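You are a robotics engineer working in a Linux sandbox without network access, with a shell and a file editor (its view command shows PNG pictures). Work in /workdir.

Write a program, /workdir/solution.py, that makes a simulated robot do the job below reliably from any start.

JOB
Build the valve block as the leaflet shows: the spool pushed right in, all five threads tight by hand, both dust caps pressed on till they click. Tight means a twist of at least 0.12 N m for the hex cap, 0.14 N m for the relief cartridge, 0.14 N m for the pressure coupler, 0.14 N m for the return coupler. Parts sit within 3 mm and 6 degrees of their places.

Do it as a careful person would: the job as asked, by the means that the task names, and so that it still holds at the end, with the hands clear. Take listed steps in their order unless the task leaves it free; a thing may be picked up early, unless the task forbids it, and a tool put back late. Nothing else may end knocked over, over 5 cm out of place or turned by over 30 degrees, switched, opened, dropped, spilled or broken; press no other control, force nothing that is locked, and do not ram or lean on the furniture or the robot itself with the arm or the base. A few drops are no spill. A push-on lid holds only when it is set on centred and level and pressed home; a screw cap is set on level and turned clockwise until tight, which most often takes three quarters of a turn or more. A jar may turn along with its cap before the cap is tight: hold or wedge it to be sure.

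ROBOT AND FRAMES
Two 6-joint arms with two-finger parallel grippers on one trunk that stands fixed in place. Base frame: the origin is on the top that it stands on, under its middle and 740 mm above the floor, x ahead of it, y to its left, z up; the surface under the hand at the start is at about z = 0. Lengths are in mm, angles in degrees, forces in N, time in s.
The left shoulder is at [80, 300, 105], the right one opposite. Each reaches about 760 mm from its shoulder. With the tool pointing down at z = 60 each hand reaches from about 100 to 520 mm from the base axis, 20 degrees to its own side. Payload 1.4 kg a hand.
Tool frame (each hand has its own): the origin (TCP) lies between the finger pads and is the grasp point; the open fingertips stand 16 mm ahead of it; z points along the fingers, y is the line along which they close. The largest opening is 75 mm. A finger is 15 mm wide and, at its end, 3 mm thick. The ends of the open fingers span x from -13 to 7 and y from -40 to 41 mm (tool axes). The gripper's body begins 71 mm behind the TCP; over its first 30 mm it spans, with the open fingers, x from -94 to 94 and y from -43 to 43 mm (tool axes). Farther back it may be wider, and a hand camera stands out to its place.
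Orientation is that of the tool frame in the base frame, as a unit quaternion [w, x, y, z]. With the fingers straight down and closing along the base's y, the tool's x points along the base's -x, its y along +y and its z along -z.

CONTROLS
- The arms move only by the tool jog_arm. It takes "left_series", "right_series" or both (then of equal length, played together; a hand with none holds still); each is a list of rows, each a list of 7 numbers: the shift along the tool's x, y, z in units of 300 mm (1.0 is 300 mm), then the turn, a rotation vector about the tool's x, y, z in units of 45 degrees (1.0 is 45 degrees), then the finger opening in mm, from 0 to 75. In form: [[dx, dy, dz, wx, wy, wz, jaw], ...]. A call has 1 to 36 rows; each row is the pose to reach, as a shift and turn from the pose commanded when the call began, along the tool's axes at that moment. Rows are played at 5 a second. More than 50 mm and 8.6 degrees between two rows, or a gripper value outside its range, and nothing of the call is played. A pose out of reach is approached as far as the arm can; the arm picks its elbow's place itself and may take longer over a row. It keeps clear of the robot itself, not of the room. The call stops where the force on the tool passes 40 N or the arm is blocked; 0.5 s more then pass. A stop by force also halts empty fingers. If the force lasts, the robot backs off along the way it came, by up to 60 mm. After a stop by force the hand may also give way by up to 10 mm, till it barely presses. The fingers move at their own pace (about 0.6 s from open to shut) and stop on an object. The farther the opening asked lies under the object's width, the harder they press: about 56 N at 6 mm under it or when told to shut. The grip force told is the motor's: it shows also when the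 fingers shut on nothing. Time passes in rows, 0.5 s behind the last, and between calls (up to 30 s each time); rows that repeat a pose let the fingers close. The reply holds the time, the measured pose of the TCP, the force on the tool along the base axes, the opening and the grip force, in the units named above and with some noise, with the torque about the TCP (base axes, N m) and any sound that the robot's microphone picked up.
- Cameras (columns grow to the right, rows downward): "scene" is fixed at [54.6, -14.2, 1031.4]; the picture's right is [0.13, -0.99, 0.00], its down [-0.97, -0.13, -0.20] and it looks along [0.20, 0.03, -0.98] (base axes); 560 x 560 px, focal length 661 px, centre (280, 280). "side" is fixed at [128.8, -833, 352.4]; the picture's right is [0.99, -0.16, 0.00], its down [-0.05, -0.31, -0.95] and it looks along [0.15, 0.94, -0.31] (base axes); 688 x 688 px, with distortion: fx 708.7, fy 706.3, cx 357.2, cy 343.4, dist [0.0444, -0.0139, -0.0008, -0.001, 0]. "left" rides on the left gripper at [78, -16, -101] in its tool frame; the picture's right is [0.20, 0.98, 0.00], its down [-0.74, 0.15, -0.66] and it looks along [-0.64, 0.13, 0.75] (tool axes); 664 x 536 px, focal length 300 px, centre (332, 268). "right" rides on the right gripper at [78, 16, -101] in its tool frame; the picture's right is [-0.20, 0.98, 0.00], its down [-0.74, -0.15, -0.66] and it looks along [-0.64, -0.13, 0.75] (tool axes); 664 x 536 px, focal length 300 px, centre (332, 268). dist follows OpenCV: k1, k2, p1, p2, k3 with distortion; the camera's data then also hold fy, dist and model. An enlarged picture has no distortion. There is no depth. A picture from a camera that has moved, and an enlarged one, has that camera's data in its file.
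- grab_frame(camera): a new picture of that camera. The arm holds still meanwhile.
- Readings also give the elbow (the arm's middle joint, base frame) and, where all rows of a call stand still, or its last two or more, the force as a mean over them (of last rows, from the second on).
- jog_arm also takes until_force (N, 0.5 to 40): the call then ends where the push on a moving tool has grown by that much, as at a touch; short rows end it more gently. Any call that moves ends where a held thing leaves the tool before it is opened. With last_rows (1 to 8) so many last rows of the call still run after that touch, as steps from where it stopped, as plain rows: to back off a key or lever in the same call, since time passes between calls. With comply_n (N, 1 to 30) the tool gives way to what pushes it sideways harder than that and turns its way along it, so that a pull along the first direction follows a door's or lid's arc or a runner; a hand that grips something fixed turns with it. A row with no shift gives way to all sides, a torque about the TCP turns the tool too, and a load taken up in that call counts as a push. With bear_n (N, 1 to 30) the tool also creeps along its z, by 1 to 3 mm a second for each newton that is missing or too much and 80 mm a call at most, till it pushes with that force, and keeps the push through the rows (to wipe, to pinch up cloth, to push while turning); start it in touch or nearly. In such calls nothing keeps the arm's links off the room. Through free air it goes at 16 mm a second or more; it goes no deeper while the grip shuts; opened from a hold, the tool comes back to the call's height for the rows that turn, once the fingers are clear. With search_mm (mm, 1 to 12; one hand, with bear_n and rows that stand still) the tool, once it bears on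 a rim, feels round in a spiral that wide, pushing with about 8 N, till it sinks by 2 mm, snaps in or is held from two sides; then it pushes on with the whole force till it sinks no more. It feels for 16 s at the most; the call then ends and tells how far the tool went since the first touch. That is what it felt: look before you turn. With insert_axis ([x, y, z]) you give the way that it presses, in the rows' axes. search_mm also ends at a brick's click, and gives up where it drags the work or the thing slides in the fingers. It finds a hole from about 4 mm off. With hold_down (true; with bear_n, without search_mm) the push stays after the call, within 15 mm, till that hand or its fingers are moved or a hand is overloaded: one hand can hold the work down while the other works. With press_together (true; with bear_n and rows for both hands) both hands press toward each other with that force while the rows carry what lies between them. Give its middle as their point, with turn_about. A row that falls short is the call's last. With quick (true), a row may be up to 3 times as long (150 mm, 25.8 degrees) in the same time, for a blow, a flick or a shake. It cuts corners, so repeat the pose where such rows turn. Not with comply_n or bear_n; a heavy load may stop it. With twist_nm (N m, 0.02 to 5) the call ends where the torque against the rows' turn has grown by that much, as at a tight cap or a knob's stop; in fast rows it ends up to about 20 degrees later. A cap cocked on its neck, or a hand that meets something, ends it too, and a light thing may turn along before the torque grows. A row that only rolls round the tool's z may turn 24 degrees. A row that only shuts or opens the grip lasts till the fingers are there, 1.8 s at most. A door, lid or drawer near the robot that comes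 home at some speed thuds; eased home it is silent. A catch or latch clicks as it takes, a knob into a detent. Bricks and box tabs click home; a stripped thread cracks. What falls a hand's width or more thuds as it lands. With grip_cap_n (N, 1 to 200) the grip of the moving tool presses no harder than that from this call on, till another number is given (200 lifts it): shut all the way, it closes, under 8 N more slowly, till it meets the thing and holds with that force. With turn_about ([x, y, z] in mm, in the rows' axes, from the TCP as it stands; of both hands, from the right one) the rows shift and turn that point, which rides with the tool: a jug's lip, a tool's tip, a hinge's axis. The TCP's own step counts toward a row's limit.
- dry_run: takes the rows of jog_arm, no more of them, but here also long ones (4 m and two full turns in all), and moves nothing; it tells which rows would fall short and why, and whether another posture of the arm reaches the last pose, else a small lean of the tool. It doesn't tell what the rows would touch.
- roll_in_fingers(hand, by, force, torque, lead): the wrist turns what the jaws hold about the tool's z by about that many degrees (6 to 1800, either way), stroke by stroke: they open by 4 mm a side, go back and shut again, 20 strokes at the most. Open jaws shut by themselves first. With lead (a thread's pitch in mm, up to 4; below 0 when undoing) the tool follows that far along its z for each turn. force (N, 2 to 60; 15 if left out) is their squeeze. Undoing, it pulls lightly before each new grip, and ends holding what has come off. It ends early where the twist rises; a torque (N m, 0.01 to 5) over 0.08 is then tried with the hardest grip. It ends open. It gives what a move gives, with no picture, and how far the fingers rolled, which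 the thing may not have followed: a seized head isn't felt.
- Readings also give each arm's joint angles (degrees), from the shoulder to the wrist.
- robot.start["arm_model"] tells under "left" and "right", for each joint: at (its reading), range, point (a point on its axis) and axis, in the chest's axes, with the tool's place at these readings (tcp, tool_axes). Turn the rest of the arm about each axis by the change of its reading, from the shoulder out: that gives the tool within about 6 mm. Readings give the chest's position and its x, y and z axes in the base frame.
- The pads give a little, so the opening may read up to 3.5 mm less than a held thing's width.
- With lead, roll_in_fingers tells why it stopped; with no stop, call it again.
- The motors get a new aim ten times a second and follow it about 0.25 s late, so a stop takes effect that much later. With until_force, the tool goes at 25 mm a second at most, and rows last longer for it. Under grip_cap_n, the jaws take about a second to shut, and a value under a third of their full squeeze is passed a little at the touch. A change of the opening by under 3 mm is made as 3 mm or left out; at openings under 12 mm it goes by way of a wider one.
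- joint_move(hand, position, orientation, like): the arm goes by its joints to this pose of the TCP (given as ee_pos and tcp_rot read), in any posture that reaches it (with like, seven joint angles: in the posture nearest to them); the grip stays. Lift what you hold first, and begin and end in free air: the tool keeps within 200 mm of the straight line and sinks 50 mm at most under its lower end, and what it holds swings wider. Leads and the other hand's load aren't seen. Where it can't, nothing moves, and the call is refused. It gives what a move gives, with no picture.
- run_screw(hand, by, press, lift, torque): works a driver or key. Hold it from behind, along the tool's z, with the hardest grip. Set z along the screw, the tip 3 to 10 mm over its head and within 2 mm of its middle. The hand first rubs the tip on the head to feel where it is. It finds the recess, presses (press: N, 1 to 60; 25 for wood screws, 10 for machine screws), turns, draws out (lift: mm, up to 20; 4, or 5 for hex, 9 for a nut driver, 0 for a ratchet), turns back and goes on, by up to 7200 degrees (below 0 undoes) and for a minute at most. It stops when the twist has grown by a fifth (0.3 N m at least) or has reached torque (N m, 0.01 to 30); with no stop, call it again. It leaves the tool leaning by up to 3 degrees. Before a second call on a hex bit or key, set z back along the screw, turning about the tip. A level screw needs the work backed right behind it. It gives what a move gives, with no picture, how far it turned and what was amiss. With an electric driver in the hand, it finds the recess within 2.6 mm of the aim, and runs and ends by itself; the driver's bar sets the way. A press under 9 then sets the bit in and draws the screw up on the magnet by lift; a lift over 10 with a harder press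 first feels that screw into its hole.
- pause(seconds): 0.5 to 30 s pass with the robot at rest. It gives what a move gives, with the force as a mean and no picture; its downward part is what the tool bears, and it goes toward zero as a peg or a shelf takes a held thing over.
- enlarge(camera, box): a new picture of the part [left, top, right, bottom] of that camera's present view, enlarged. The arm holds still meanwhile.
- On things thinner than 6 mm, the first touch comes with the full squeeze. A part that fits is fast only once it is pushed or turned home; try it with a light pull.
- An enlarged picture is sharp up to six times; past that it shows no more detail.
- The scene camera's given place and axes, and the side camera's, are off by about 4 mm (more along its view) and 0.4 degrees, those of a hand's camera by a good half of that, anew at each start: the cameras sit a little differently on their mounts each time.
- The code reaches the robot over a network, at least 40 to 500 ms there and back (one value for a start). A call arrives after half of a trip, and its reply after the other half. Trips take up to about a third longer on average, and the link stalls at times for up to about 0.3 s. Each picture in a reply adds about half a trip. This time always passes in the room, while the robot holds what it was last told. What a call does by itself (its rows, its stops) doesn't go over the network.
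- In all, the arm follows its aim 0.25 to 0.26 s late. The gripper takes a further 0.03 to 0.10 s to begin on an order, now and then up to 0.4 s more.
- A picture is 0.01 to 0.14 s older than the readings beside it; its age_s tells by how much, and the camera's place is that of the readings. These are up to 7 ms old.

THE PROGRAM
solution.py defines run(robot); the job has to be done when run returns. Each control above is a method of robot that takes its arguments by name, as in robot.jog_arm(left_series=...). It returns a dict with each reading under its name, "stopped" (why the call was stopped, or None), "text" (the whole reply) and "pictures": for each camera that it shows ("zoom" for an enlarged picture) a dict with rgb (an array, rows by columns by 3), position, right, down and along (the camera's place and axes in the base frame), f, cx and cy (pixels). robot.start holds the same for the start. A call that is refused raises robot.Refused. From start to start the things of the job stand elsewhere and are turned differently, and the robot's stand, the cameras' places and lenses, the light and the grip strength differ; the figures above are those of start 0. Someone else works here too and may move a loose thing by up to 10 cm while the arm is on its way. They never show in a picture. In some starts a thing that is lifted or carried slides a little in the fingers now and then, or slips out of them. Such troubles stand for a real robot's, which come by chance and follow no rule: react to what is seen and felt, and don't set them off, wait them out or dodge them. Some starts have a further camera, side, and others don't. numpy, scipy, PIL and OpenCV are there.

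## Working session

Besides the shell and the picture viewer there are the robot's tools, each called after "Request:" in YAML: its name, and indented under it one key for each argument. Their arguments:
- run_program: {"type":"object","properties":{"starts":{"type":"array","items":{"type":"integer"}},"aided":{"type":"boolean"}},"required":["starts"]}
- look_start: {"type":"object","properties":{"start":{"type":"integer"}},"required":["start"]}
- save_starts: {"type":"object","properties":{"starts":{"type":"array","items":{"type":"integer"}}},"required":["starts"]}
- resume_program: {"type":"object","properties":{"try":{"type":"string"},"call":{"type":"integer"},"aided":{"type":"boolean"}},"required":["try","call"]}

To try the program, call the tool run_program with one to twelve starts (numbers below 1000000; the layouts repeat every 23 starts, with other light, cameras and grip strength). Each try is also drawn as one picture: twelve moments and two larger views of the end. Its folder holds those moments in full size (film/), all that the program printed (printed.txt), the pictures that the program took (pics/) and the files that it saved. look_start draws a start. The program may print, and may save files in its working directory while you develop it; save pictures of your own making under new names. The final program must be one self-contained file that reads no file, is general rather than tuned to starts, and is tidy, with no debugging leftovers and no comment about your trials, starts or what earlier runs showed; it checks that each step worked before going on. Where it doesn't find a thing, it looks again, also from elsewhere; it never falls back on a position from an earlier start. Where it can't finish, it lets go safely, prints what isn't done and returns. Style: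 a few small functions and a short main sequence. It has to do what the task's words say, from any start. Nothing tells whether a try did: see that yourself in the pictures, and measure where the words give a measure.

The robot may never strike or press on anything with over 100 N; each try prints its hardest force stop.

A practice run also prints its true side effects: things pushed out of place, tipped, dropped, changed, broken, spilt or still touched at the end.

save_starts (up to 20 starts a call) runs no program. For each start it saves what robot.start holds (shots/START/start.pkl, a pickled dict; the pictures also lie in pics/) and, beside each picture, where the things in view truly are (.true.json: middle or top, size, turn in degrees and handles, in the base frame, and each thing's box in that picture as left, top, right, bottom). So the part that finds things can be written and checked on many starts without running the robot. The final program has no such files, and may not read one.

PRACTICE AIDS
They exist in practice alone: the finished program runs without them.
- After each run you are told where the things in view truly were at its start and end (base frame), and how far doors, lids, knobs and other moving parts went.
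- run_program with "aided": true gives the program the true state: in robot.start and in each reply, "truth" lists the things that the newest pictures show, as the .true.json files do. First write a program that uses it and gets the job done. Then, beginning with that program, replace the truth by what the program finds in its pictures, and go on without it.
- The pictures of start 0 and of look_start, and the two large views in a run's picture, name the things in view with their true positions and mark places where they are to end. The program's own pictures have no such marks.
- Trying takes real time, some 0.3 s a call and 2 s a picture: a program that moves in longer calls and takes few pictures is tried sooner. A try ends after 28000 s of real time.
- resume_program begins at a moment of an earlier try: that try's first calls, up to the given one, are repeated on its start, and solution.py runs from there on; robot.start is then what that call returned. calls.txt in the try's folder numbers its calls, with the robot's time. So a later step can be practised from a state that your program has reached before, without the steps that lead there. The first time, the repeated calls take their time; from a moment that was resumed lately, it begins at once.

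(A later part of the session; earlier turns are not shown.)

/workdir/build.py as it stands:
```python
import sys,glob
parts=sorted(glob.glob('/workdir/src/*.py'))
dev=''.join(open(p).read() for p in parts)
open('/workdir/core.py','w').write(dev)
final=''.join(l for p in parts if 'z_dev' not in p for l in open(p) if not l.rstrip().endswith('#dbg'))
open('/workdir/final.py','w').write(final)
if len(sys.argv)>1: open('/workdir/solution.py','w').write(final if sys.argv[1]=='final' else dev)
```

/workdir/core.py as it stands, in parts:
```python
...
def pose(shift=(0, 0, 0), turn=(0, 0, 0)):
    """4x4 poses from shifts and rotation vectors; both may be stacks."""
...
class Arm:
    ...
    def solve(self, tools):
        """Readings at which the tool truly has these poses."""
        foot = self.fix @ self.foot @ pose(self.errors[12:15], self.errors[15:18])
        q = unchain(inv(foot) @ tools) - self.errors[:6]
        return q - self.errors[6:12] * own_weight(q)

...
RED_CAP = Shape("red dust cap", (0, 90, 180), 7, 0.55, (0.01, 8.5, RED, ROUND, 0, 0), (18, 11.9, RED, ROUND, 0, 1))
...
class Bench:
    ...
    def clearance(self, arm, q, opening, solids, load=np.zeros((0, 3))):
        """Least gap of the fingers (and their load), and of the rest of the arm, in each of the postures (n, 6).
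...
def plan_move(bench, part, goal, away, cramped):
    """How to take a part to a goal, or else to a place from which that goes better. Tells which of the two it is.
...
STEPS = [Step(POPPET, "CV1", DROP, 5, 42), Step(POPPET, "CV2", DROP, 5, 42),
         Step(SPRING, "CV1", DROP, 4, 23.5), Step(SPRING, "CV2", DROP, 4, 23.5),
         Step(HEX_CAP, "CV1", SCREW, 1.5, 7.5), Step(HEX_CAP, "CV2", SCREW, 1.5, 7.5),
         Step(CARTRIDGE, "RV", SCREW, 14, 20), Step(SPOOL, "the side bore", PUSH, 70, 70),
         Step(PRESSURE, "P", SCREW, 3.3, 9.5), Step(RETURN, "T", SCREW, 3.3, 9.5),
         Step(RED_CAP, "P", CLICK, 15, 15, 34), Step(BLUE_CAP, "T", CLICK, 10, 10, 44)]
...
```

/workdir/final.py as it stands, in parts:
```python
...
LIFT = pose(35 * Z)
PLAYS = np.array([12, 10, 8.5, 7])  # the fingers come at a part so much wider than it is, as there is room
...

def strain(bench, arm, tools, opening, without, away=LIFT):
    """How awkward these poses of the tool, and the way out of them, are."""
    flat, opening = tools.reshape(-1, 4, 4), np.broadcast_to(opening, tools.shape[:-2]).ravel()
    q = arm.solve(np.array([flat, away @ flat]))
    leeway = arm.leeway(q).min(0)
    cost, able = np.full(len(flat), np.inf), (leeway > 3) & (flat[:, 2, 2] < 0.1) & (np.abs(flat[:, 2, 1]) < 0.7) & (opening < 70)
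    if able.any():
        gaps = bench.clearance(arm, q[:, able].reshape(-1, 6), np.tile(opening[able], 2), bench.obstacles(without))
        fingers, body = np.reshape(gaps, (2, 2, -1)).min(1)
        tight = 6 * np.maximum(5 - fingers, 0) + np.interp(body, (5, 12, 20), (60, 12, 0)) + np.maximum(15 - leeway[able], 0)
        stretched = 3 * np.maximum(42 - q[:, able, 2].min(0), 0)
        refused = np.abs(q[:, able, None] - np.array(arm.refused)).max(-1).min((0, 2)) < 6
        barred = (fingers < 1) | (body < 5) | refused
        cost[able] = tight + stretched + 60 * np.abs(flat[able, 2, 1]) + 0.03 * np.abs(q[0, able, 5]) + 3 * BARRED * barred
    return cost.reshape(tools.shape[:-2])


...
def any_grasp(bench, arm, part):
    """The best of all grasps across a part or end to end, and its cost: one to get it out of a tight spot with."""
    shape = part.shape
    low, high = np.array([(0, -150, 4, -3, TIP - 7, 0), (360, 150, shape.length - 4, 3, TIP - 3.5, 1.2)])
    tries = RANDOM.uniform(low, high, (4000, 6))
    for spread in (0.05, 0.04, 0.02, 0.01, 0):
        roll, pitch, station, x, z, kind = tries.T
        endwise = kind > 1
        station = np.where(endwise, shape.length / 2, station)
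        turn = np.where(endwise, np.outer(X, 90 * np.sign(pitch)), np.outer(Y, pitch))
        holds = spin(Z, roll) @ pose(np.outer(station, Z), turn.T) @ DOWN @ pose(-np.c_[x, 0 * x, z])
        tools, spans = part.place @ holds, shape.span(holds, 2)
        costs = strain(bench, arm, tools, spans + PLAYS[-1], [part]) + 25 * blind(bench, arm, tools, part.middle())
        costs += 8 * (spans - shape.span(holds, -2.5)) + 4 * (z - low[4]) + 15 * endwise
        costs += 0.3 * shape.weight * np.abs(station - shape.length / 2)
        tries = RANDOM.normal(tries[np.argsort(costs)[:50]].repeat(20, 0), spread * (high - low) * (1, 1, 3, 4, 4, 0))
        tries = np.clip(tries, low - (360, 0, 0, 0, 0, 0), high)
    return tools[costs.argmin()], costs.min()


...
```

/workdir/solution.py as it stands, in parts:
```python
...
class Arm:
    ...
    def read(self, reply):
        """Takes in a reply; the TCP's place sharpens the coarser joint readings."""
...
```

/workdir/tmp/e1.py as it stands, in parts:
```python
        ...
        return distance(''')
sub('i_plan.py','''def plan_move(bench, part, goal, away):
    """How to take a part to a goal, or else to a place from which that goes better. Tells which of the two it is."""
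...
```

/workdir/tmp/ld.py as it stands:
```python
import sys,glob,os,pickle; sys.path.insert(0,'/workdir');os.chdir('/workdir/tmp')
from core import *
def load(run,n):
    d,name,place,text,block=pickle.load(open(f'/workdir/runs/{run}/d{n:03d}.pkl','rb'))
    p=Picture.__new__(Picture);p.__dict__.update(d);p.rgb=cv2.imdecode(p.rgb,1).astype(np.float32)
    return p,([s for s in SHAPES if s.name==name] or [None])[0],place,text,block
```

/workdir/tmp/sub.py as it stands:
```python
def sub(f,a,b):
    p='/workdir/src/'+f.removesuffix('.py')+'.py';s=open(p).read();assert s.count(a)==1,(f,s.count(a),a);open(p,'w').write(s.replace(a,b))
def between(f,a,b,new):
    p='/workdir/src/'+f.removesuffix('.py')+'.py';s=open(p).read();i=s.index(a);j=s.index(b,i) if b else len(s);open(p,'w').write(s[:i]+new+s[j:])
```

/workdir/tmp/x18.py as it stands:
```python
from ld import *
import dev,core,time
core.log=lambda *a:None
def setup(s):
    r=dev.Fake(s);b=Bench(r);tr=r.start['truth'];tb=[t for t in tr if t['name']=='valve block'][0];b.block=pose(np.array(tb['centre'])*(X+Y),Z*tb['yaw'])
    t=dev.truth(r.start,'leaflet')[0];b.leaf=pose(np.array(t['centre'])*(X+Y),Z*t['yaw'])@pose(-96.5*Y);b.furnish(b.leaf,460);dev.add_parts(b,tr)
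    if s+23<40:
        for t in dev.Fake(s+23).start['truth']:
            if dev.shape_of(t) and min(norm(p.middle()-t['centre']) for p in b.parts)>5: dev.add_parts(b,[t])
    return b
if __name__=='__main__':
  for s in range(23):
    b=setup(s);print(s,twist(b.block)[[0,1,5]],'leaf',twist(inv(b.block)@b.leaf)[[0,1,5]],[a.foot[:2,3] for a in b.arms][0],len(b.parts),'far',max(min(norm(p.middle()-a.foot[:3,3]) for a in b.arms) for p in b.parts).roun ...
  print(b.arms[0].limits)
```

```bash
cd /workdir/tmp; python3 - <<'EOF'
from sub import sub
sub('i_plan.py','''def strain(bench, arm, tools, opening, without, away=LIFT):
    """How awkward these poses of the tool, and the way out of them, are."""''','''def strain(bench, arm, tools, opening, without, away=LIFT, shun=6):
    """How awkward these poses of the tool, and the way out of them, are. It shuns refused postures by so many degrees."""''')
sub('i_plan.py','.min((0, 2)) < 6','.min((0, 2)) < shun')
sub('i_plan.py','spans + PLAYS[-1], [part]) + 25','spans + PLAYS[-1], [part], shun=2) + 25')
EOF
cd ..; python3 build.py; sed -n '/^def plan_rescue/,/^def plan_strokes/p' final.py; cat tmp/x15.py; python3 -m pyflakes final.py 2>&1 | head; awk 'length>135' final.py
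```

```text
def plan_rescue(bench, part):
    """How to take a part out of a tight spot, by whatever grasp, and lay it down in the open."""
    (tool, cost), arm = min(((any_grasp(bench, arm, part), arm) for arm in bench.arms), key=lambda option: option[0][1])
    return Move(cost, arm, tool, open_place(bench, arm, part, inv(tool) @ part.place))


def plan_move(bench, part, goal, away, cramped):
    """How to take a part to a goal, or else to a place from which that goes better. Tells which of the two it is.

    A part is cramped once a hand has failed to get at it."""
    takes = [pick_costs(bench, arm, part, part.place) for arm in bench.arms]
    puts = [put_costs(bench, arm, part, goal, away) for arm in bench.arms]
    best, direct = best_move(bench, takes, puts), True
    for count in (60, 150):
        if best.cost > (65 if direct else 500):
            for place in free_places(bench, part, [tilt for tilt in part.shape.rests if tilt in HANDY], count):
                stops = [pick_costs(bench, arm, part, place) for arm in bench.arms]
                move = best_move(bench, takes, stops)
                move = move._replace(cost=0.5 * move.cost + min(best_move(bench, stops, puts).cost, 500) + 20)
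                if move.cost < best.cost:
                    best, direct = move, False
    rest = min(costs.min() for _, costs in puts) + max(115 - 25 * part.tries, 40)
    if rest < best.cost or cramped:
        move = plan_rescue(bench, part)
        if rest + 0.5 * move.cost < (BARRED if cramped else best.cost):
            best, direct = move._replace(cost=rest + 0.5 * move.cost), False
    if best.cost > BARRED:
        raise Setback(f"neither hand can take the {part.shape.name} to its place")
    return best, direct


def plan_strokes(bench, part, seat):
from x18 import *
for s in map(int,sys.argv[1:]):
    t0=time.time();b=setup(s);out=[]
    for st in STEPS:
        ps=[p for p in b.parts if p.shape is st.shape and not p.fitted]
        if not ps: out.append('?');continue
        p=ps[0];mouth=b.block@st.local;goal,hover=mouth@pose(-st.entry*Z),pose((st.entry+8)*mouth[:3,2]);o=''
        if st.shape is SPOOL: p.place=max(dev.truth_poses(p.truth),key=lambda P:P[:3,2]@b.block[:3,0])
        try:
            for k in range(4):
                p.tries=1;m,d=plan_move(b,p,goal,pose(15*Z)@hover);o+='%d%s'%(m.cost,'' if d else '>')
                if d: break
                p.place=m.put@inv(m.take)@p.place
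            p.place=mouth@pose(-st.seat*Z);p.fitted=True
            if st.kind==SCREW: o+='/%d'%plan_strokes(b,p,p.place)[2]
        except Setback as e: o+='FAIL';p.place=mouth@pose(-st.seat*Z);p.fitted=True
        out.append(o)
    print(s,' '.join(out),round(time.time()-t0),flush=True)
python3.13: No module named pyflakes
```

```bash
cd /workdir/tmp; sed -i 's/plan_move(b,p,goal,pose(15\*Z)@hover)/plan_move(b,p,goal,pose(15*Z)@hover,False)/' x15.py; cat > y7.py <<'EOF'
from x18 import *
np.set_printoptions(precision=1,suppress=True,linewidth=200)
b=setup(21);p=[p for p in b.parts if p.shape is RED_CAP][0];st=STEPS[10];mouth=b.block@st.local
goal,hover=mouth@pose(-st.entry*Z),pose((st.entry+8)*mouth[:3,2]);p.tries=1
for k in range(6):
    t0=time.time();m,d=plan_move(b,p,goal,pose(15*Z)@hover,k>1);q=m.arm.solve(m.take);m.arm.refused.append(q)
    print(k,m.arm.name,round(m.cost),d,q,b.clearance(m.arm,q[None],32,[])[1],round(time.time()-t0))
EOF
python3 y7.py & python3 x15.py 5 21; wait
```

```text
5 22 25 22 18 5/180 6/180 20/180 43 109>41>21/180 27/180 9 18 50
0 left 36 True [-88.1  -2.9 135.6  61.4   4.  -13.5] [10.1] 1
1 left 46 True [-91.9 -20.3 144.3  55.4   0.4 -17.9] [8.7] 1
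2 left 101 False [-91.4  -7.3 138.   58.8   2.4 -10.9] [13.2] 12
3 left 101 False [-91.7 -12.  140.3  57.3   1.8 -12.4] [13.5] 13
4 left 102 False [-92.  -14.9 141.9  56.    1.3 -13.5] [13.4] 13
5 left 103 False [-90.   -9.9 139.3  58.    2.4 -14.2] [12.3] 12
21 18 22 18 46 3/180 4/180 105>23/180 50 98>43>22/180 47/180 36 ? 71
```

```bash
cd /workdir; python3 build.py final; grep -nE '#dbg|log\(|snap\(|truth' solution.py | grep -v "np.log"; python3 -c "import ast;ast.parse(open('solution.py').read());import solution;print('ok')"; cp solution.py tmp/final_1325.py; md5sum solution.py; diff tmp/final_1010.py solution.py
```

```text
ok
0aef7eafc4133f0fa66f985c51cfa1ac  solution.py
647c647,649
<         """Whether, seen from above, the other's middle lies on it."""
---
>         """Whether, seen from above, the other's middle lies on it; the block's top may part a thing from the spool."""
>         if SPOOL in (self.shape, other.shape) and (self.middle()[2] > BLOCK[2]) != (other.middle()[2] > BLOCK[2]):
>             return False
1195,1196c1197,1198
< def strain(bench, arm, tools, opening, without, away=LIFT):
<     """How awkward these poses of the tool, and the way out of them, are."""
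---
> def strain(bench, arm, tools, opening, without, away=LIFT, shun=6):
>     """How awkward these poses of the tool, and the way out of them, are. It shuns refused postures by so many degrees."""
1206c1208
<         refused = np.abs(q[:, able, None] - np.array(arm.refused)).max(-1).min((0, 2)) < 6
---
>         refused = np.abs(q[:, able, None] - np.array(arm.refused)).max(-1).min((0, 2)) < shun
1243c1245
<         costs = strain(bench, arm, tools, spans + PLAYS[-1], [part]) + 25 * blind(bench, arm, tools, part.middle())
---
>         costs = strain(bench, arm, tools, spans + PLAYS[-1], [part], shun=2) + 25 * blind(bench, arm, tools, part.middle())
1288,1289c1290,1299
< def plan_move(bench, part, goal, away):
<     """How to take a part to a goal, or else to a place from which that goes better. Tells which of the two it is."""
---
> def plan_rescue(bench, part):
>     """How to take a part out of a tight spot, by whatever grasp, and lay it down in the open."""
>     (tool, cost), arm = min(((any_grasp(bench, arm, part), arm) for arm in bench.arms), key=lambda option: option[0][1])
>     return Move(cost, arm, tool, open_place(bench, arm, part, inv(tool) @ part.place))
> 
> 
> def plan_move(bench, part, goal, away, cramped):
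>     """How to take a part to a goal, or else to a place from which that goes better. Tells which of the two it is.
> 
>     A part is cramped once a hand has failed to get at it."""
1302,1306c1312,1315
<     for arm in bench.arms:
<         if rest < best.cost:
<             tool, cost = any_grasp(bench, arm, part)
<             if rest + 0.5 * cost < best.cost:
<                 best, direct = Move(rest + 0.5 * cost, arm, tool, open_place(bench, arm, part, inv(tool) @ part.place)), False
---
>     if rest < best.cost or cramped:
>         move = plan_rescue(bench, part)
>         if rest + 0.5 * move.cost < (BARRED if cramped else best.cost):
>             best, direct = move._replace(cost=rest + 0.5 * move.cost), False
1517,1518c1526,1527
<     for _ in range(6):
<         (_, arm, tool, put), direct = plan_move(bench, part, goal, pose(15 * Z) @ hover)
---
>     for attempt in range(4):
>         (_, arm, tool, put), direct = plan_move(bench, part, goal, pose(15 * Z) @ hover, attempt > 1)
1636c1645
<         if off > 4 or depth < step.entry / 2 + 1:
---
>         if off > 4 or depth < max(step.entry / 2 + 1, 7):
```

Request:
run_program:
  starts: [236,237,238,239,240,241,242,243,244,245,246,247]

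```text
start 236: the program ran to its end; ended at 3105 s after 1522 calls; force stops 0; side effects: none; picture: runs/033_start236/film.png
truly, at the start (base frame, mm): poppet middle [289.0, -139.0, 9.0], turned 130.0 degrees; poppet spring middle [401.0, -303.0, 8.0], turned 179.0 degrees; poppet middle [313.0, 69.0, 9.0], turned -99.0 degrees; poppet spring middle [304.0, 115.0, 8.0], turned 72.0 degrees; control spool middle [225.0, -518.0, 23.0], turned 180.0 degrees; hex cap middle [325.0, -48.0, 18.0], turned -90.0 degrees; hex cap middle [325.0, -102.0, 18.0], turned -90.0 degrees; relief cartridge middle [385.0, -392.0, 13.0], turned -118.0 degrees; pressure coupler middle [424.0, -566.0, 12.0], turned 84.0 degrees; return coupler middle [95.0, -461.0, 14.0], turned -21.0 degrees; dust cap middle [153.0, -14.0, 9.0], turned 92.0 degrees; dust cap middle [200.0, 62.0, 11.0], turned 37.0 degrees; leaflet middle [541.0, -272.0, 133.0], turned -93.0 degrees; valve block middle [275.0, -270.0, 34.0], turned -90.0 degrees; seal box middle [695.0, 280.0, 30.0], turned -94.0 degrees; clip box middle [545.0, 600.0, 30.0], turned -99.0 degrees
truly, at the end (base frame, mm): poppet spring middle [248.0, -218.0, 44.0], turned 104.0 degrees; control spool middle [275.0, -328.0, 38.0], turned 180.0 degrees; hex cap middle [247.0, -218.0, 62.0], turned -55.0 degrees; hex cap middle [247.0, -268.0, 62.0], turned -125.0 degrees; relief cartridge middle [247.0, -320.0, 69.0], turned 49.0 degrees; pressure coupler middle [304.0, -240.0, 72.0], turned 28.0 degrees; return coupler middle [304.0, -300.0, 77.0], turned -20.0 degrees; dust cap middle [304.0, -240.0, 88.0], turned 21.0 degrees; dust cap middle [304.0, -300.0, 105.0], turned -26.0 degrees; valve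 block middle [275.0, -270.0, 34.0], turned -90.0 degrees
return coupler at T: the return coupler isn't in the fingers as it should be
return coupler at T: the return coupler isn't in the fingers as it should be
return coupler at T: the return coupler isn't in the fingers as it should be
return coupler at T: the return coupler at T doesn't go in

start 237: the program ran to its end; ended at 2165 s after 1252 calls; force stops 0; side effects: none; picture: runs/033_start237/film.png
truly, at the start (base frame, mm): poppet middle [391.0, 10.0, 9.0], turned -19.0 degrees; poppet spring middle [327.0, 42.0, 8.0], turned -102.0 degrees; poppet middle [181.0, 223.0, 9.0], turned -110.0 degrees; poppet spring middle [341.0, 281.0, 8.0], turned 47.0 degrees; control spool middle [225.0, -318.0, 23.0], turned 180.0 degrees; hex cap middle [325.0, 152.0, 18.0], turned -90.0 degrees; hex cap middle [379.0, 52.0, 10.0], turned 145.0 degrees; relief cartridge middle [466.0, -234.0, 13.0], turned 114.0 degrees; pressure coupler middle [380.0, -147.0, 12.0], turned 53.0 degrees; return coupler middle [113.0, -145.0, 14.0], turned -41.0 degrees; dust cap middle [72.0, 97.0, 9.0], turned -97.0 degrees; dust cap middle [109.0, 162.0, 11.0], turned -40.0 degrees; valve block middle [275.0, -70.0, 34.0], turned -90.0 degrees; leaflet middle [533.0, 49.0, 133.0], turned -85.0 degrees; seal box middle [703.0, 345.0, 30.0], turned -100.0 degrees; seal box middle [695.0, 480.0, 30.0], turned -94.0 degrees
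truly, at the end (base frame, mm): poppet middle [248.0, -17.0, 27.0], turned -1.0 degrees; poppet spring middle [248.0, -18.0, 44.0], turned 87.0 degrees; poppet middle [248.0, -67.0, 27.0], turned 174.0 degrees; poppet spring middle [248.0, -68.0, 44.0], turned -55.0 degrees; control spool middle [275.0, -128.0, 38.0], turned 180.0 degrees; hex cap middle [247.0, -68.0, 62.0], turned -130.0 degrees; hex cap middle [247.0, -18.0, 62.0], turned 70.0 degrees; relief cartridge middle [247.0, -120.0, 69.0], turned 69.0 degrees; pressure coupler middle [304.0, -40.0, 72.0], turned 69.0 degrees; return coupler middle [304.0, -100.0, 77.0], turned -170.0 degrees; dust cap middle [304.0, -40.0, 88.0], turned -142.0 degrees; dust cap middle [304.0, -100.0, 105.0], turned -106.0 degrees

start 238: the program ran to its end; ended at 2147 s after 1228 calls; force stops 0; side effects: none; picture: runs/033_start238/film.png
truly, at the start (base frame, mm): poppet middle [374.0, 251.0, 9.0], turned -174.0 degrees; poppet spring middle [184.0, -29.0, 8.0], turned -178.0 degrees; poppet middle [360.0, -70.0, 9.0], turned 36.0 degrees; poppet spring middle [295.0, -186.0, 8.0], turned -103.0 degrees; control spool middle [225.0, -318.0, 23.0], turned 180.0 degrees; hex cap middle [430.0, 202.0, 10.0], turned -106.0 degrees; hex cap middle [384.0, -6.0, 10.0], turned 116.0 degrees; relief cartridge middle [148.0, 59.0, 13.0], turned 126.0 degrees; pressure coupler middle [152.0, -209.0, 12.0], turned 44.0 degrees; return coupler middle [278.0, -368.0, 14.0], turned -177.0 degrees; dust cap middle [215.0, 272.0, 9.0], turned 24.0 degrees; dust cap middle [407.0, 303.0, 11.0], turned 80.0 degrees; leaflet middle [556.0, -138.0, 133.0], turned -79.0 degrees; valve block middle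 [275.0, -70.0, 34.0], turned -90.0 degrees; seal box middle [703.0, 345.0, 30.0], turned -100.0 degrees; seal box middle [695.0, 480.0, 30.0], turned -94.0 degrees
truly, at the end (base frame, mm): poppet middle [247.0, -18.0, 27.0], turned 140.0 degrees; poppet spring middle [247.0, -18.0, 44.0], turned -77.0 degrees; poppet middle [247.0, -68.0, 27.0], turned 129.0 degrees; poppet spring middle [246.0, -68.0, 44.0], turned -73.0 degrees; control spool middle [275.0, -128.0, 38.0], turned 180.0 degrees; hex cap middle [247.0, -68.0, 62.0], turned 179.0 degrees; hex cap middle [247.0, -18.0, 62.0], turned 106.0 degrees; relief cartridge middle [247.0, -120.0, 69.0], turned 91.0 degrees; pressure coupler middle [304.0, -40.0, 72.0], turned 76.0 degrees; return coupler middle [304.0, -100.0, 77.0], turned -163.0 degrees; dust cap middle [304.0, -40.0, 88.0], turned 25.0 degrees; dust cap middle [304.0, -100.0, 105.0], turned 42.0 degrees

start 239: the program ran to its end; ended at 2559 s after 1535 calls; force stops 0; side effects: none; picture: runs/033_start239/film.png
truly, at the start (base frame, mm): poppet middle [172.0, 217.0, 9.0], turned 157.0 degrees; poppet spring middle [364.0, -70.0, 8.0], turned -88.0 degrees; poppet middle [213.0, 43.0, 9.0], turned 82.0 degrees; poppet spring middle [156.0, 153.0, 8.0], turned -32.0 degrees; control spool middle [225.0, -318.0, 23.0], turned 180.0 degrees; hex cap middle [420.0, 156.0, 10.0], turned 16.0 degrees; hex cap middle [384.0, 57.0, 10.0], turned -5.0 degrees; relief cartridge middle [259.0, 49.0, 13.0], turned -70.0 degrees; pressure coupler middle [159.0, -107.0, 12.0], turned -101.0 degrees; return coupler middle [292.0, -428.0, 14.0], turned -85.0 degrees; dust cap middle [192.0, 294.0, 9.0], turned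 -108.0 degrees; dust cap middle [271.0, 318.0, 11.0], turned -180.0 degrees; valve block middle [275.0, -70.0, 34.0], turned -90.0 degrees; seal box middle [703.0, 345.0, 30.0], turned -100.0 degrees; leaflet middle [600.0, -21.0, 133.0], turned -91.0 degrees; seal box middle [695.0, 480.0, 30.0], turned -94.0 degrees
truly, at the end (base frame, mm): poppet middle [247.0, -18.0, 27.0], turned -2.0 degrees; poppet spring middle [247.0, -17.0, 44.0], turned 169.0 degrees; poppet middle [246.0, -67.0, 27.0], turned -45.0 degrees; poppet spring middle [248.0, -68.0, 44.0], turned -65.0 degrees; control spool middle [275.0, -128.0, 38.0], turned 180.0 degrees; hex cap middle [247.0, -68.0, 62.0], turned -1.0 degrees; hex cap middle [247.0, -18.0, 62.0], turned 0.0 degrees; relief cartridge middle [247.0, -120.0, 69.0], turned 95.0 degrees; pressure coupler middle [304.0, -40.0, 72.0], turned -28.0 degrees; return coupler middle [304.0, -100.0, 77.0], turned -160.0 degrees; dust cap middle [304.0, -40.0, 88.0], turned -68.0 degrees; dust cap middle [304.0, -100.0, 105.0], turned 164.0 degrees
spring at CV2: the spring isn't where it was

start 240: the program ran to its end; ended at 2238 s after 1258 calls; force stops 0; side effects: none; picture: runs/033_start240/film.png
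truly, at the start (base frame, mm): poppet middle [282.0, 148.0, 7.0], turned -146.0 degrees; poppet spring middle [145.0, 286.0, 8.0], turned 23.0 degrees; poppet middle [263.0, 387.0, 9.0], turned 28.0 degrees; poppet spring middle [392.0, 231.0, 8.0], turned 9.0 degrees; control spool middle [225.0, -218.0, 23.0], turned 180.0 degrees; hex cap middle [325.0, 252.0, 18.0], turned -90.0 degrees; hex cap middle [388.0, 129.0, 10.0], turned 75.0 degrees; relief cartridge middle [155.0, -123.0, 13.0], turned 97.0 degrees; pressure coupler middle [439.0, -213.0, 12.0], turned -36.0 degrees; return coupler middle [178.0, -370.0, 14.0], turned -20.0 degrees; dust cap middle [154.0, 327.0, 9.0], turned -135.0 degrees; dust cap middle [359.0, 294.0, 11.0], turned 175.0 degrees; leaflet middle [550.0, 99.0, 133.0], turned -80.0 degrees; valve block middle [275.0, 30.0, 34.0], turned -90.0 degrees; seal box middle [703.0, 445.0, 30.0], turned -100.0 degrees; carton middle [695.0, -480.0, 55.0], turned -89.0 degrees
truly, at the end (base frame, mm): poppet middle [247.0, 32.0, 27.0], turned -179.0 degrees; poppet spring middle [247.0, 32.0, 44.0], turned 16.0 degrees; poppet middle [247.0, 82.0, 27.0], turned -124.0 degrees; poppet spring middle [247.0, 83.0, 44.0], turned 49.0 degrees; control spool middle [275.0, -28.0, 38.0], turned 180.0 degrees; hex cap middle [247.0, 32.0, 62.0], turned -80.0 degrees; hex cap middle [247.0, 82.0, 62.0], turned 130.0 degrees; relief cartridge middle [247.0, -20.0, 69.0], turned 105.0 degrees; pressure coupler middle [304.0, 60.0, 72.0], turned 81.0 degrees; return coupler middle [304.0, 0.0, 77.0], turned 139.0 degrees; dust cap middle [304.0, 60.0, 88.0], turned -116.0 degrees; dust cap middle [304.0, 0.0, 105.0], turned 42.0 degrees

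start 241: the program ran to its end; ended at 2959 s after 1465 calls; force stops 0; side effects: none; picture: runs/033_start241/film.png
truly, at the start (base frame, mm): poppet middle [206.0, 29.0, 9.0], turned -92.0 degrees; poppet spring middle [161.0, 15.0, 8.0], turned 3.0 degrees; poppet middle [136.0, -27.0, 9.0], turned -83.0 degrees; poppet spring middle [265.0, -216.0, 8.0], turned -24.0 degrees; control spool middle [225.0, -318.0, 23.0], turned 180.0 degrees; hex cap middle [354.0, 257.0, 10.0], turned 83.0 degrees; hex cap middle [383.0, -40.0, 10.0], turned 173.0 degrees; relief cartridge middle [158.0, -75.0, 13.0], turned 164.0 degrees; pressure coupler middle [423.0, -372.0, 12.0], turned -141.0 degrees; return coupler middle [421.0, -178.0, 14.0], turned 2.0 degrees; dust cap middle [123.0, 157.0, 9.0], turned -85.0 degrees; dust cap middle [135.0, 207.0, 11.0], turned -33.0 degrees; valve block middle [275.0, -70.0, 34.0], turned -90.0 degrees; leaflet middle [586.0, -58.0, 133.0], turned -90.0 degrees; seal box middle [703.0, 345.0, 30.0], turned -100.0 degrees; seal box middle [695.0, 480.0, 30.0], turned -94.0 degrees
truly, at the end (base frame, mm): poppet middle [247.0, -18.0, 27.0], turned -97.0 degrees; poppet spring middle [248.0, -18.0, 44.0], turned -65.0 degrees; poppet middle [247.0, -68.0, 27.0], turned -107.0 degrees; poppet spring middle [247.0, -67.0, 44.0], turned 15.0 degrees; control spool middle [275.0, -128.0, 38.0], turned 180.0 degrees; hex cap middle [247.0, -68.0, 62.0], turned -1.0 degrees; hex cap middle [247.0, -18.0, 62.0], turned 180.0 degrees; relief cartridge middle [247.0, -120.0, 69.0], turned 89.0 degrees; pressure coupler middle [304.0, -40.0, 72.0], turned 69.0 degrees; return coupler middle [304.0, -100.0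, 77.0], turned -171.0 degrees; dust cap middle [304.0, -40.0, 88.0], turned -117.0 degrees; dust cap middle [304.0, -100.0, 105.0], turned -6.0 degrees
hex cap at CV2: the hex cap isn't where it was

start 242: the program ran to its end; ended at 2957 s after 1503 calls; force stops 0; side effects: none; picture: runs/033_start242/film.png
truly, at the start (base frame, mm): poppet middle [335.0, 387.0, 9.0], turned 172.0 degrees; poppet spring middle [314.0, 430.0, 8.0], turned -158.0 degrees; poppet middle [172.0, 253.0, 9.0], turned -41.0 degrees; poppet spring middle [337.0, 308.0, 8.0], turned 114.0 degrees; control spool middle [225.0, -218.0, 23.0], turned 180.0 degrees; hex cap middle [411.0, 166.0, 10.0], turned 103.0 degrees; hex cap middle [428.0, 112.0, 10.0], turned -52.0 degrees; relief cartridge middle [80.0, -122.0, 13.0], turned 22.0 degrees; pressure coupler middle [79.0, -37.0, 12.0], turned -7.0 degrees; return coupler middle [136.0, -4.0, 14.0], turned 171.0 degrees; dust cap middle [147.0, 420.0, 9.0], turned 98.0 degrees; dust cap middle [385.0, 320.0, 11.0], turned -125.0 degrees; valve block middle [275.0, 30.0, 34.0], turned -90.0 degrees; leaflet middle [573.0, 19.0, 133.0], turned -89.0 degrees; seal box middle [703.0, 445.0, 30.0], turned -100.0 degrees; carton middle [695.0, -480.0, 55.0], turned -89.0 degrees
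truly, at the end (base frame, mm): poppet middle [247.0, 32.0, 27.0], turned 158.0 degrees; poppet spring middle [247.0, 82.0, 44.0], turned 127.0 degrees; poppet middle [247.0, 82.0, 27.0], turned -180.0 degrees; poppet spring middle [247.0, 33.0, 44.0], turned 85.0 degrees; control spool middle [275.0, -28.0, 38.0], turned 180.0 degrees; hex cap middle [247.0, 32.0, 62.0], turned 119.0 degrees; hex cap middle [247.0, 82.0, 62.0], turned 9.0 degrees; relief cartridge middle [247.0, -20.0, 69.0], turned -141.0 degrees; pressure coupler middle [304.0, 60.0, 72.0], turned -140.0 degrees; return coupler middle [304.0, 0.0, 77.0], turned 110.0 degrees; dust cap middle [304.0, 60.0, 88.0], turned -28.0 degrees; dust cap middle [304.0, 0.0, 105.0], turned -178.0 degrees

start 243: the program ran to its end; ended at 2623 s after 1416 calls; force stops 0; side effects: none; picture: runs/033_start243/film.png
truly, at the start (base frame, mm): poppet middle [339.0, 133.0, 9.0], turned 144.0 degrees; poppet spring middle [355.0, 411.0, 8.0], turned 99.0 degrees; poppet middle [172.0, 15.0, 9.0], turned -168.0 degrees; poppet spring middle [423.0, 109.0, 8.0], turned 107.0 degrees; control spool middle [225.0, -218.0, 23.0], turned 180.0 degrees; hex cap middle [395.0, 217.0, 10.0], turned 30.0 degrees; hex cap middle [406.0, 160.0, 10.0], turned -148.0 degrees; relief cartridge middle [276.0, -217.0, 13.0], turned 160.0 degrees; pressure coupler middle [404.0, -149.0, 12.0], turned -1.0 degrees; return coupler middle [413.0, -67.0, 14.0], turned -8.0 degrees; dust cap middle [141.0, 283.0, 9.0], turned -2.0 degrees; dust cap middle [461.0, 221.0, 11.0], turned -122.0 degrees; valve block middle [275.0, 30.0, 34.0], turned -90.0 degrees; leaflet middle [582.0, -40.0, 133.0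], turned -96.0 degrees; carton middle [695.0, -480.0, 55.0], turned -89.0 degrees; seal box middle [695.0, 580.0, 30.0], turned -94.0 degrees
truly, at the end (base frame, mm): poppet middle [247.0, 82.0, 27.0], turned 36.0 degrees; poppet spring middle [247.0, 32.0, 44.0], turned -2.0 degrees; poppet middle [247.0, 32.0, 27.0], turned -153.0 degrees; poppet spring middle [248.0, 82.0, 44.0], turned 133.0 degrees; control spool middle [275.0, -28.0, 38.0], turned 180.0 degrees; hex cap middle [247.0, 32.0, 62.0], turned 0.0 degrees; hex cap middle [247.0, 82.0, 62.0], turned -170.0 degrees; relief cartridge middle [247.0, -20.0, 69.0], turned 100.0 degrees; pressure coupler middle [304.0, 60.0, 72.0], turned 87.0 degrees; return coupler middle [304.0, 0.0, 77.0], turned -144.0 degrees; dust cap middle [304.0, 60.0, 88.0], turned 85.0 degrees; dust cap middle [304.0, 0.0, 105.0], turned -155.0 degrees
spool at the side bore: the right arm was stopped: stopped in row 4 (right hand): the held thing left the tool; the commanded pose is now the measured one

start 244: the program ran to its end; ended at 2871 s after 1704 calls; force stops 0; side effects: none; picture: runs/033_start244/film.png
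truly, at the start (base frame, mm): poppet middle [412.0, 180.0, 9.0], turned 162.0 degrees; poppet spring middle [406.0, 289.0, 8.0], turned 159.0 degrees; poppet middle [157.0, -6.0, 9.0], turned -5.0 degrees; poppet spring middle [319.0, -42.0, 8.0], turned -87.0 degrees; control spool middle [225.0, -168.0, 23.0], turned 180.0 degrees; hex cap middle [367.0, 354.0, 10.0], turned 92.0 degrees; hex cap middle [407.0, 139.0, 10.0], turned 160.0 degrees; relief cartridge middle [279.0, -241.0, 13.0], turned 172.0 degrees; pressure coupler middle [441.0, -105.0, 12.0], turned 44.0 degrees; return coupler middle [246.0, -32.0, 14.0], turned -93.0 degrees; dust cap middle [149.0, 250.0, 9.0], turned 171.0 degrees; dust cap middle [178.0, 450.0, 11.0], turned -68.0 degrees; leaflet middle [590.0, 157.0, 133.0], turned -85.0 degrees; valve block middle [275.0, 80.0, 34.0], turned -90.0 degrees; carton middle [695.0, -430.0, 55.0], turned -89.0 degrees; seal box middle [703.0, 495.0, 30.0], turned -100.0 degrees
truly, at the end (base frame, mm): poppet middle [247.0, 82.0, 27.0], turned -177.0 degrees; poppet spring middle [247.0, 83.0, 44.0], turned 165.0 degrees; poppet middle [248.0, 132.0, 27.0], turned 39.0 degrees; poppet spring middle [247.0, 132.0, 44.0], turned 9.0 degrees; control spool middle [275.0, 22.0, 38.0], turned 180.0 degrees; hex cap middle [247.0, 82.0, 62.0], turned 11.0 degrees; hex cap middle [247.0, 132.0, 62.0], turned -161.0 degrees; relief cartridge middle [247.0, 30.0, 69.0], turned 65.0 degrees; pressure coupler middle [304.0, 110.0, 72.0], turned 80.0 degrees; return coupler middle [304.0, 50.0, 77.0], turned 126.0 degrees; dust cap middle [304.0, 110.0, 88.0], turned 120.0 degrees; dust cap middle [304.0, 50.0, 105.0], turned 154.0 degrees
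spring at CV1: the spring at CV1 doesn't go in
relief cartridge at RV: the right arm was stopped: it fell short
pressure coupler at P: the fingers missed the pressure coupler

start 245: the program ran to its end; ended at 2518 s after 1409 calls; force stops 0; side effects: none; picture: runs/033_start245/film.png
truly, at the start (base frame, mm): poppet middle [177.0, -35.0, 9.0], turned -6.0 degrees; poppet spring middle [590.0, -81.0, 8.0], turned -85.0 degrees; poppet middle [402.0, 7.0, 9.0], turned 176.0 degrees; poppet spring middle [334.0, 143.0, 8.0], turned 14.0 degrees; control spool middle [768.0, -25.0, 23.0], turned -90.0 degrees; hex cap middle [277.0, 163.0, 10.0], turned -33.0 degrees; hex cap middle [372.0, 186.0, 10.0], turned -140.0 degrees; relief cartridge middle [531.0, -142.0, 13.0], turned -62.0 degrees; pressure coupler middle [758.0, -194.0, 12.0], turned 6.0 degrees; return coupler middle [489.0, 143.0, 14.0], turned 44.0 degrees; dust cap middle [321.0, -137.0, 9.0], turned -59.0 degrees; dust cap middle [136.0, 43.0, 11.0], turned 72.0 degrees; leaflet middle [506.0, 341.0, 133.0], turned -6.0 degrees; valve block middle [520.0, 25.0, 34.0], turned 0.0 degrees; seal box middle [105.0, 453.0, 30.0], turned -10.0 degrees
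truly, at the end (base frame, mm): poppet middle [468.0, -3.0, 27.0], turned -46.0 degrees; poppet spring middle [519.0, -3.0, 44.0], turned -101.0 degrees; poppet middle [518.0, -3.0, 27.0], turned 156.0 degrees; poppet spring middle [468.0, -3.0, 44.0], turned 173.0 degrees; control spool middle [768.0, -25.0, 23.0], turned -90.0 degrees; hex cap middle [518.0, -3.0, 62.0], turned -108.0 degrees; hex cap middle [468.0, -3.0, 62.0], turned 80.0 degrees; relief cartridge middle [570.0, -3.0, 69.0], turned 179.0 degrees; pressure coupler middle [758.0, -194.0, 12.0], turned 6.0 degrees; return coupler middle [489.0, 143.0, 14.0], turned 44.0 degrees; dust cap middle [321.0, -137.0, 9.0], turned -59.0 degrees; dust cap middle [136.0, 43.0, 11.0], turned 72.0 degrees; seal box middle [105.0, 453.0, 30.0], turned -10.0 degrees; leaflet middle [496.0, 371.0, 133.0], turned -13.0 degrees; seal box middle [-30.0, 445.0, 30.0], turned -4.0 degrees
spool at the side bore: neither hand can take the spool to its place
spool at the side bore: neither hand can take the spool to its place
spool at the side bore: neither hand can take the spool to its place
spool at the side bore: neither hand can take the spool to its place
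spool at the side bore: neither hand can take the spool to its place
spool at the side bore: neither hand can take the spool to its place
spool at the side bore: neither hand can take the spool to its place
spool at the side bore: neither hand can take the spool to its place
spool at the side bore: neither hand can take the spool to its place
spool at the side bore: neither hand can take the spool to its place
spool at the side bore: neither hand can take the spool to its place
spool at the side bore: neither hand can take the spool to its place
Giving up: the spool at the side bore could not be fitted. Not done: spool at the side bore, pressure coupler at P, return coupler at T, red dust cap at P, blue dust cap at T.

start 246: the program ran to its end; ended at 164 s after 100 calls; force stops 0; side effects: none; picture: runs/033_start246/film.png
truly, at the start (base frame, mm): poppet middle [360.0, 236.0, 9.0], turned 105.0 degrees; poppet spring middle [328.0, 370.0, 8.0], turned -51.0 degrees; poppet middle [206.0, 29.0, 9.0], turned 54.0 degrees; poppet spring middle [78.0, 483.0, 8.0], turned 166.0 degrees; control spool middle [175.0, -68.0, 23.0], turned 180.0 degrees; hex cap middle [344.0, 328.0, 10.0], turned -44.0 degrees; hex cap middle [317.0, 479.0, 10.0], turned 98.0 degrees; relief cartridge middle [70.0, 81.0, 13.0], turned 9.0 degrees; pressure coupler middle [421.0, -18.0, 12.0], turned -154.0 degrees; return coupler middle [369.0, 129.0, 14.0], turned -11.0 degrees; dust cap middle [16.0, 443.0, 9.0], turned 172.0 degrees; dust cap middle [230.0, 612.0, 11.0], turned -88.0 degrees; leaflet middle [525.0, 239.0, 133.0], turned -94.0 degrees; valve block middle [225.0, 180.0, 34.0], turned -90.0 degrees; carton middle [645.0, -330.0, 55.0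], turned -89.0 degrees; seal box middle [653.0, 595.0, 30.0], turned -100.0 degrees
truly, at the end (base frame, mm): poppet middle [360.0, 236.0, 9.0], turned 105.0 degrees; poppet spring middle [328.0, 370.0, 8.0], turned -51.0 degrees; poppet middle [206.0, 29.0, 9.0], turned 54.0 degrees; poppet spring middle [78.0, 483.0, 8.0], turned 166.0 degrees; control spool middle [175.0, -68.0, 23.0], turned 180.0 degrees; hex cap middle [344.0, 328.0, 10.0], turned -44.0 degrees; hex cap middle [317.0, 479.0, 10.0], turned 98.0 degrees; relief cartridge middle [70.0, 81.0, 13.0], turned 9.0 degrees; pressure coupler middle [421.0, -18.0, 12.0], turned -154.0 degrees; return coupler middle [369.0, 129.0, 14.0], turned -11.0 degrees; dust cap middle [16.0, 443.0, 9.0], turned 172.0 degrees; dust cap middle [230.0, 612.0, 11.0], turned -88.0 degrees; valve block middle [225.0, 180.0, 34.0], turned -90.0 degrees; leaflet middle [525.0, 239.0, 133.0], turned -94.0 degrees
Giving up: no hand can look there. Not done: poppet at CV1, poppet at CV2, spring at CV1, spring at CV2, hex cap at CV1, hex cap at CV2, relief cartridge at RV, spool at the side bore, pressure coupler at P, return coupler at T, red dust cap at P, blue dust cap at T.

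start 247: the program ran to its end; ended at 2620 s after 1221 calls; force stops 0; side effects: none; picture: runs/033_start247/film.png
truly, at the start (base frame, mm): poppet middle [284.0, 135.0, 9.0], turned 79.0 degrees; poppet spring middle [375.0, 32.0, 8.0], turned -177.0 degrees; poppet middle [411.0, 38.0, 9.0], turned -154.0 degrees; poppet spring middle [162.0, 228.0, 8.0], turned -95.0 degrees; control spool middle [225.0, -218.0, 23.0], turned 180.0 degrees; hex cap middle [411.0, 212.0, 10.0], turned 61.0 degrees; hex cap middle [396.0, 150.0, 10.0], turned -95.0 degrees; relief cartridge middle [389.0, -281.0, 13.0], turned 114.0 degrees; pressure coupler middle [122.0, 41.0, 12.0], turned 160.0 degrees; return coupler middle [131.0, -131.0, 14.0], turned 1.0 degrees; dust cap middle [170.0, 311.0, 9.0], turned 144.0 degrees; dust cap middle [380.0, 394.0, 11.0], turned 173.0 degrees; leaflet middle [578.0, 116.0, 133.0], turned -87.0 degrees; valve block middle [275.0, 30.0, 34.0], turned -90.0 degrees; seal box middle [703.0, 445.0, 30.0], turned -100.0 degrees; carton middle [695.0, -480.0, 55.0], turned -89.0 degrees
truly, at the end (base frame, mm): poppet middle [247.0, 32.0, 27.0], turned 65.0 degrees; poppet spring middle [248.0, 33.0, 44.0], turned 156.0 degrees; poppet middle [247.0, 82.0, 27.0], turned -150.0 degrees; poppet spring middle [247.0, 83.0, 44.0], turned -36.0 degrees; control spool middle [275.0, -28.0, 38.0], turned 180.0 degrees; hex cap middle [247.0, 82.0, 62.0], turned 10.0 degrees; hex cap middle [247.0, 32.0, 62.0], turned -109.0 degrees; relief cartridge middle [247.0, -20.0, 69.0], turned 112.0 degrees; pressure coupler middle [304.0, 60.0, 72.0], turned -19.0 degrees; return coupler middle [304.0, 0.0, 77.0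], turned 111.0 degrees; dust cap middle [304.0, 60.0, 88.0], turned -62.0 degrees; dust cap middle [304.0, 0.0, 105.0], turned 109.0 degrees
poppet at CV1: the poppet isn't where it was
```

```bash
cd /workdir/runs/033_start246; awk '{printf "%s:%s:%s ", $1,$2, substr($4,1,3)}' calls.txt | fold -w 220; echo; ls pics | grep png | tr '\n' ' '; cd ..; for d in 033*; do echo $d $(stat -c %y $d/film.png | cut -c12-19) $(stat -c %w $d | cut -c12-19); done; cat ../tmp/P
```

```text
1:0.9:joi 2:1.8:joi 3:1.9:dry 4:4.8:jog 5:5.7:joi 6:5.8:dry 7:8.7:jog 8:9.6:joi 9:9.7:gra 10:14.9:enl 11:15.3:gra 12:20.2:enl 13:20.7:dry 14:23.8:jog 15:24.6:joi 16:24.8:enl 17:25.4:dry 18:27.7:jog 19:28.6:joi 20:28.8:en
l 21:29.5:dry 22:31.4:jog 23:32.2:joi 24:32.4:enl 25:33.2:dry 26:37.5:jog 27:38.4:joi 28:38.6:enl 29:39.2:dry 30:41.4:jog 31:42.3:joi 32:42.4:enl 33:43.1:dry 34:45.5:jog 35:46.4:joi 36:46.6:enl 37:47.0:dry 38:49.1:jog 39
:50.0:joi 40:50.2:enl 41:50.9:dry 42:53.1:jog 43:54.0:joi 44:54.2:enl 45:54.8:dry 46:60.8:jog 47:61.7:joi 48:61.9:dry 49:66.4:jog 50:67.3:joi 51:67.4:enl 52:68.0:dry 53:70.7:jog 54:71.5:joi 55:71.7:enl 56:72.2:dry 57:74.
9:jog 58:75.8:joi 59:75.9:enl 60:76.7:dry 61:79.7:jog 62:80.6:joi 63:80.8:enl 64:81.6:dry 65:85.1:jog 66:85.9:joi 67:86.1:enl 68:86.9:dry 69:90.8:jog 70:91.7:joi 71:91.8:enl 72:92.5:dry 73:95.3:jog 74:96.2:joi 75:96.3:en
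l 76:97.0:dry 77:99.7:jog 78:100.5:joi 79:100.7:enl 80:101.4:dry 81:103.7:jog 82:104.6:joi 83:104.7:enl 84:108.7:dry 85:113.2:jog 86:114.1:joi 87:114.2:enl 88:121.9:jog 89:135.3:jog 90:137.0:pau 91:137.9:joi 92:143.6:jog
 93:145.3:pau 94:146.2:joi 95:152.7:jog 96:154.3:pau 97:155.2:joi 98:161.3:jog 99:162.9:pau 100:163.8:joi 
000_left.png 000_right.png 000_scene.png 000_side.png 010_scene.png 011_zoom.png 013_side.png 014_zoom.png 019_zoom.png 024_zoom.png 029_zoom.png 034_zoom.png 038_zoom.png 043_zoom.png 048_zoom.png 052_zoom.png 062_zoom.png 067_zoom.png 071_zoom.png 076_zoom.png 081_zoom.png 086_zoom.png 091_zoom.png 095_zoom.png 100_zoom.png 105_zoom.png 033_start236 00:00:00 13:22:07
033_start237 00:00:00 13:21:45
033_start238 00:00:00 13:22:38
033_start239 00:00:00 13:22:11
033_start240 00:00:00 13:22:39
033_start241 00:00:00 13:21:46
033_start242 00:00:00 13:21:44
033_start243 00:00:00 13:22:13
033_start244 00:00:00 13:21:44
033_start245 00:00:00 13:22:10
033_start246 00:00:00 13:22:32
033_start247 00:00:00 13:22:40
#!/usr/bin/env python3
import sys,cv2,numpy as np
run,cols,w=sys.argv[1],int(sys.argv[2]),int(sys.argv[3])
ims=[]
for n in sys.argv[4:]:
    im=cv2.resize(cv2.imread('/workdir/runs/%s/pics/%s_zoom.png'%(run,n)),(w,w*536//664),interpolation=cv2.INTER_AREA);cv2.putText(im,n,(4,20),0,.7,(0,255,255),2);ims.append(im)
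ims+=[ims[0]*0]*(-len(ims)%cols)
cv2.imwrite('/workdir/tmp/o.png',np.vstack([np.hstack(ims[i:i+cols]) for i in range(0,len(ims),cols)]))
```

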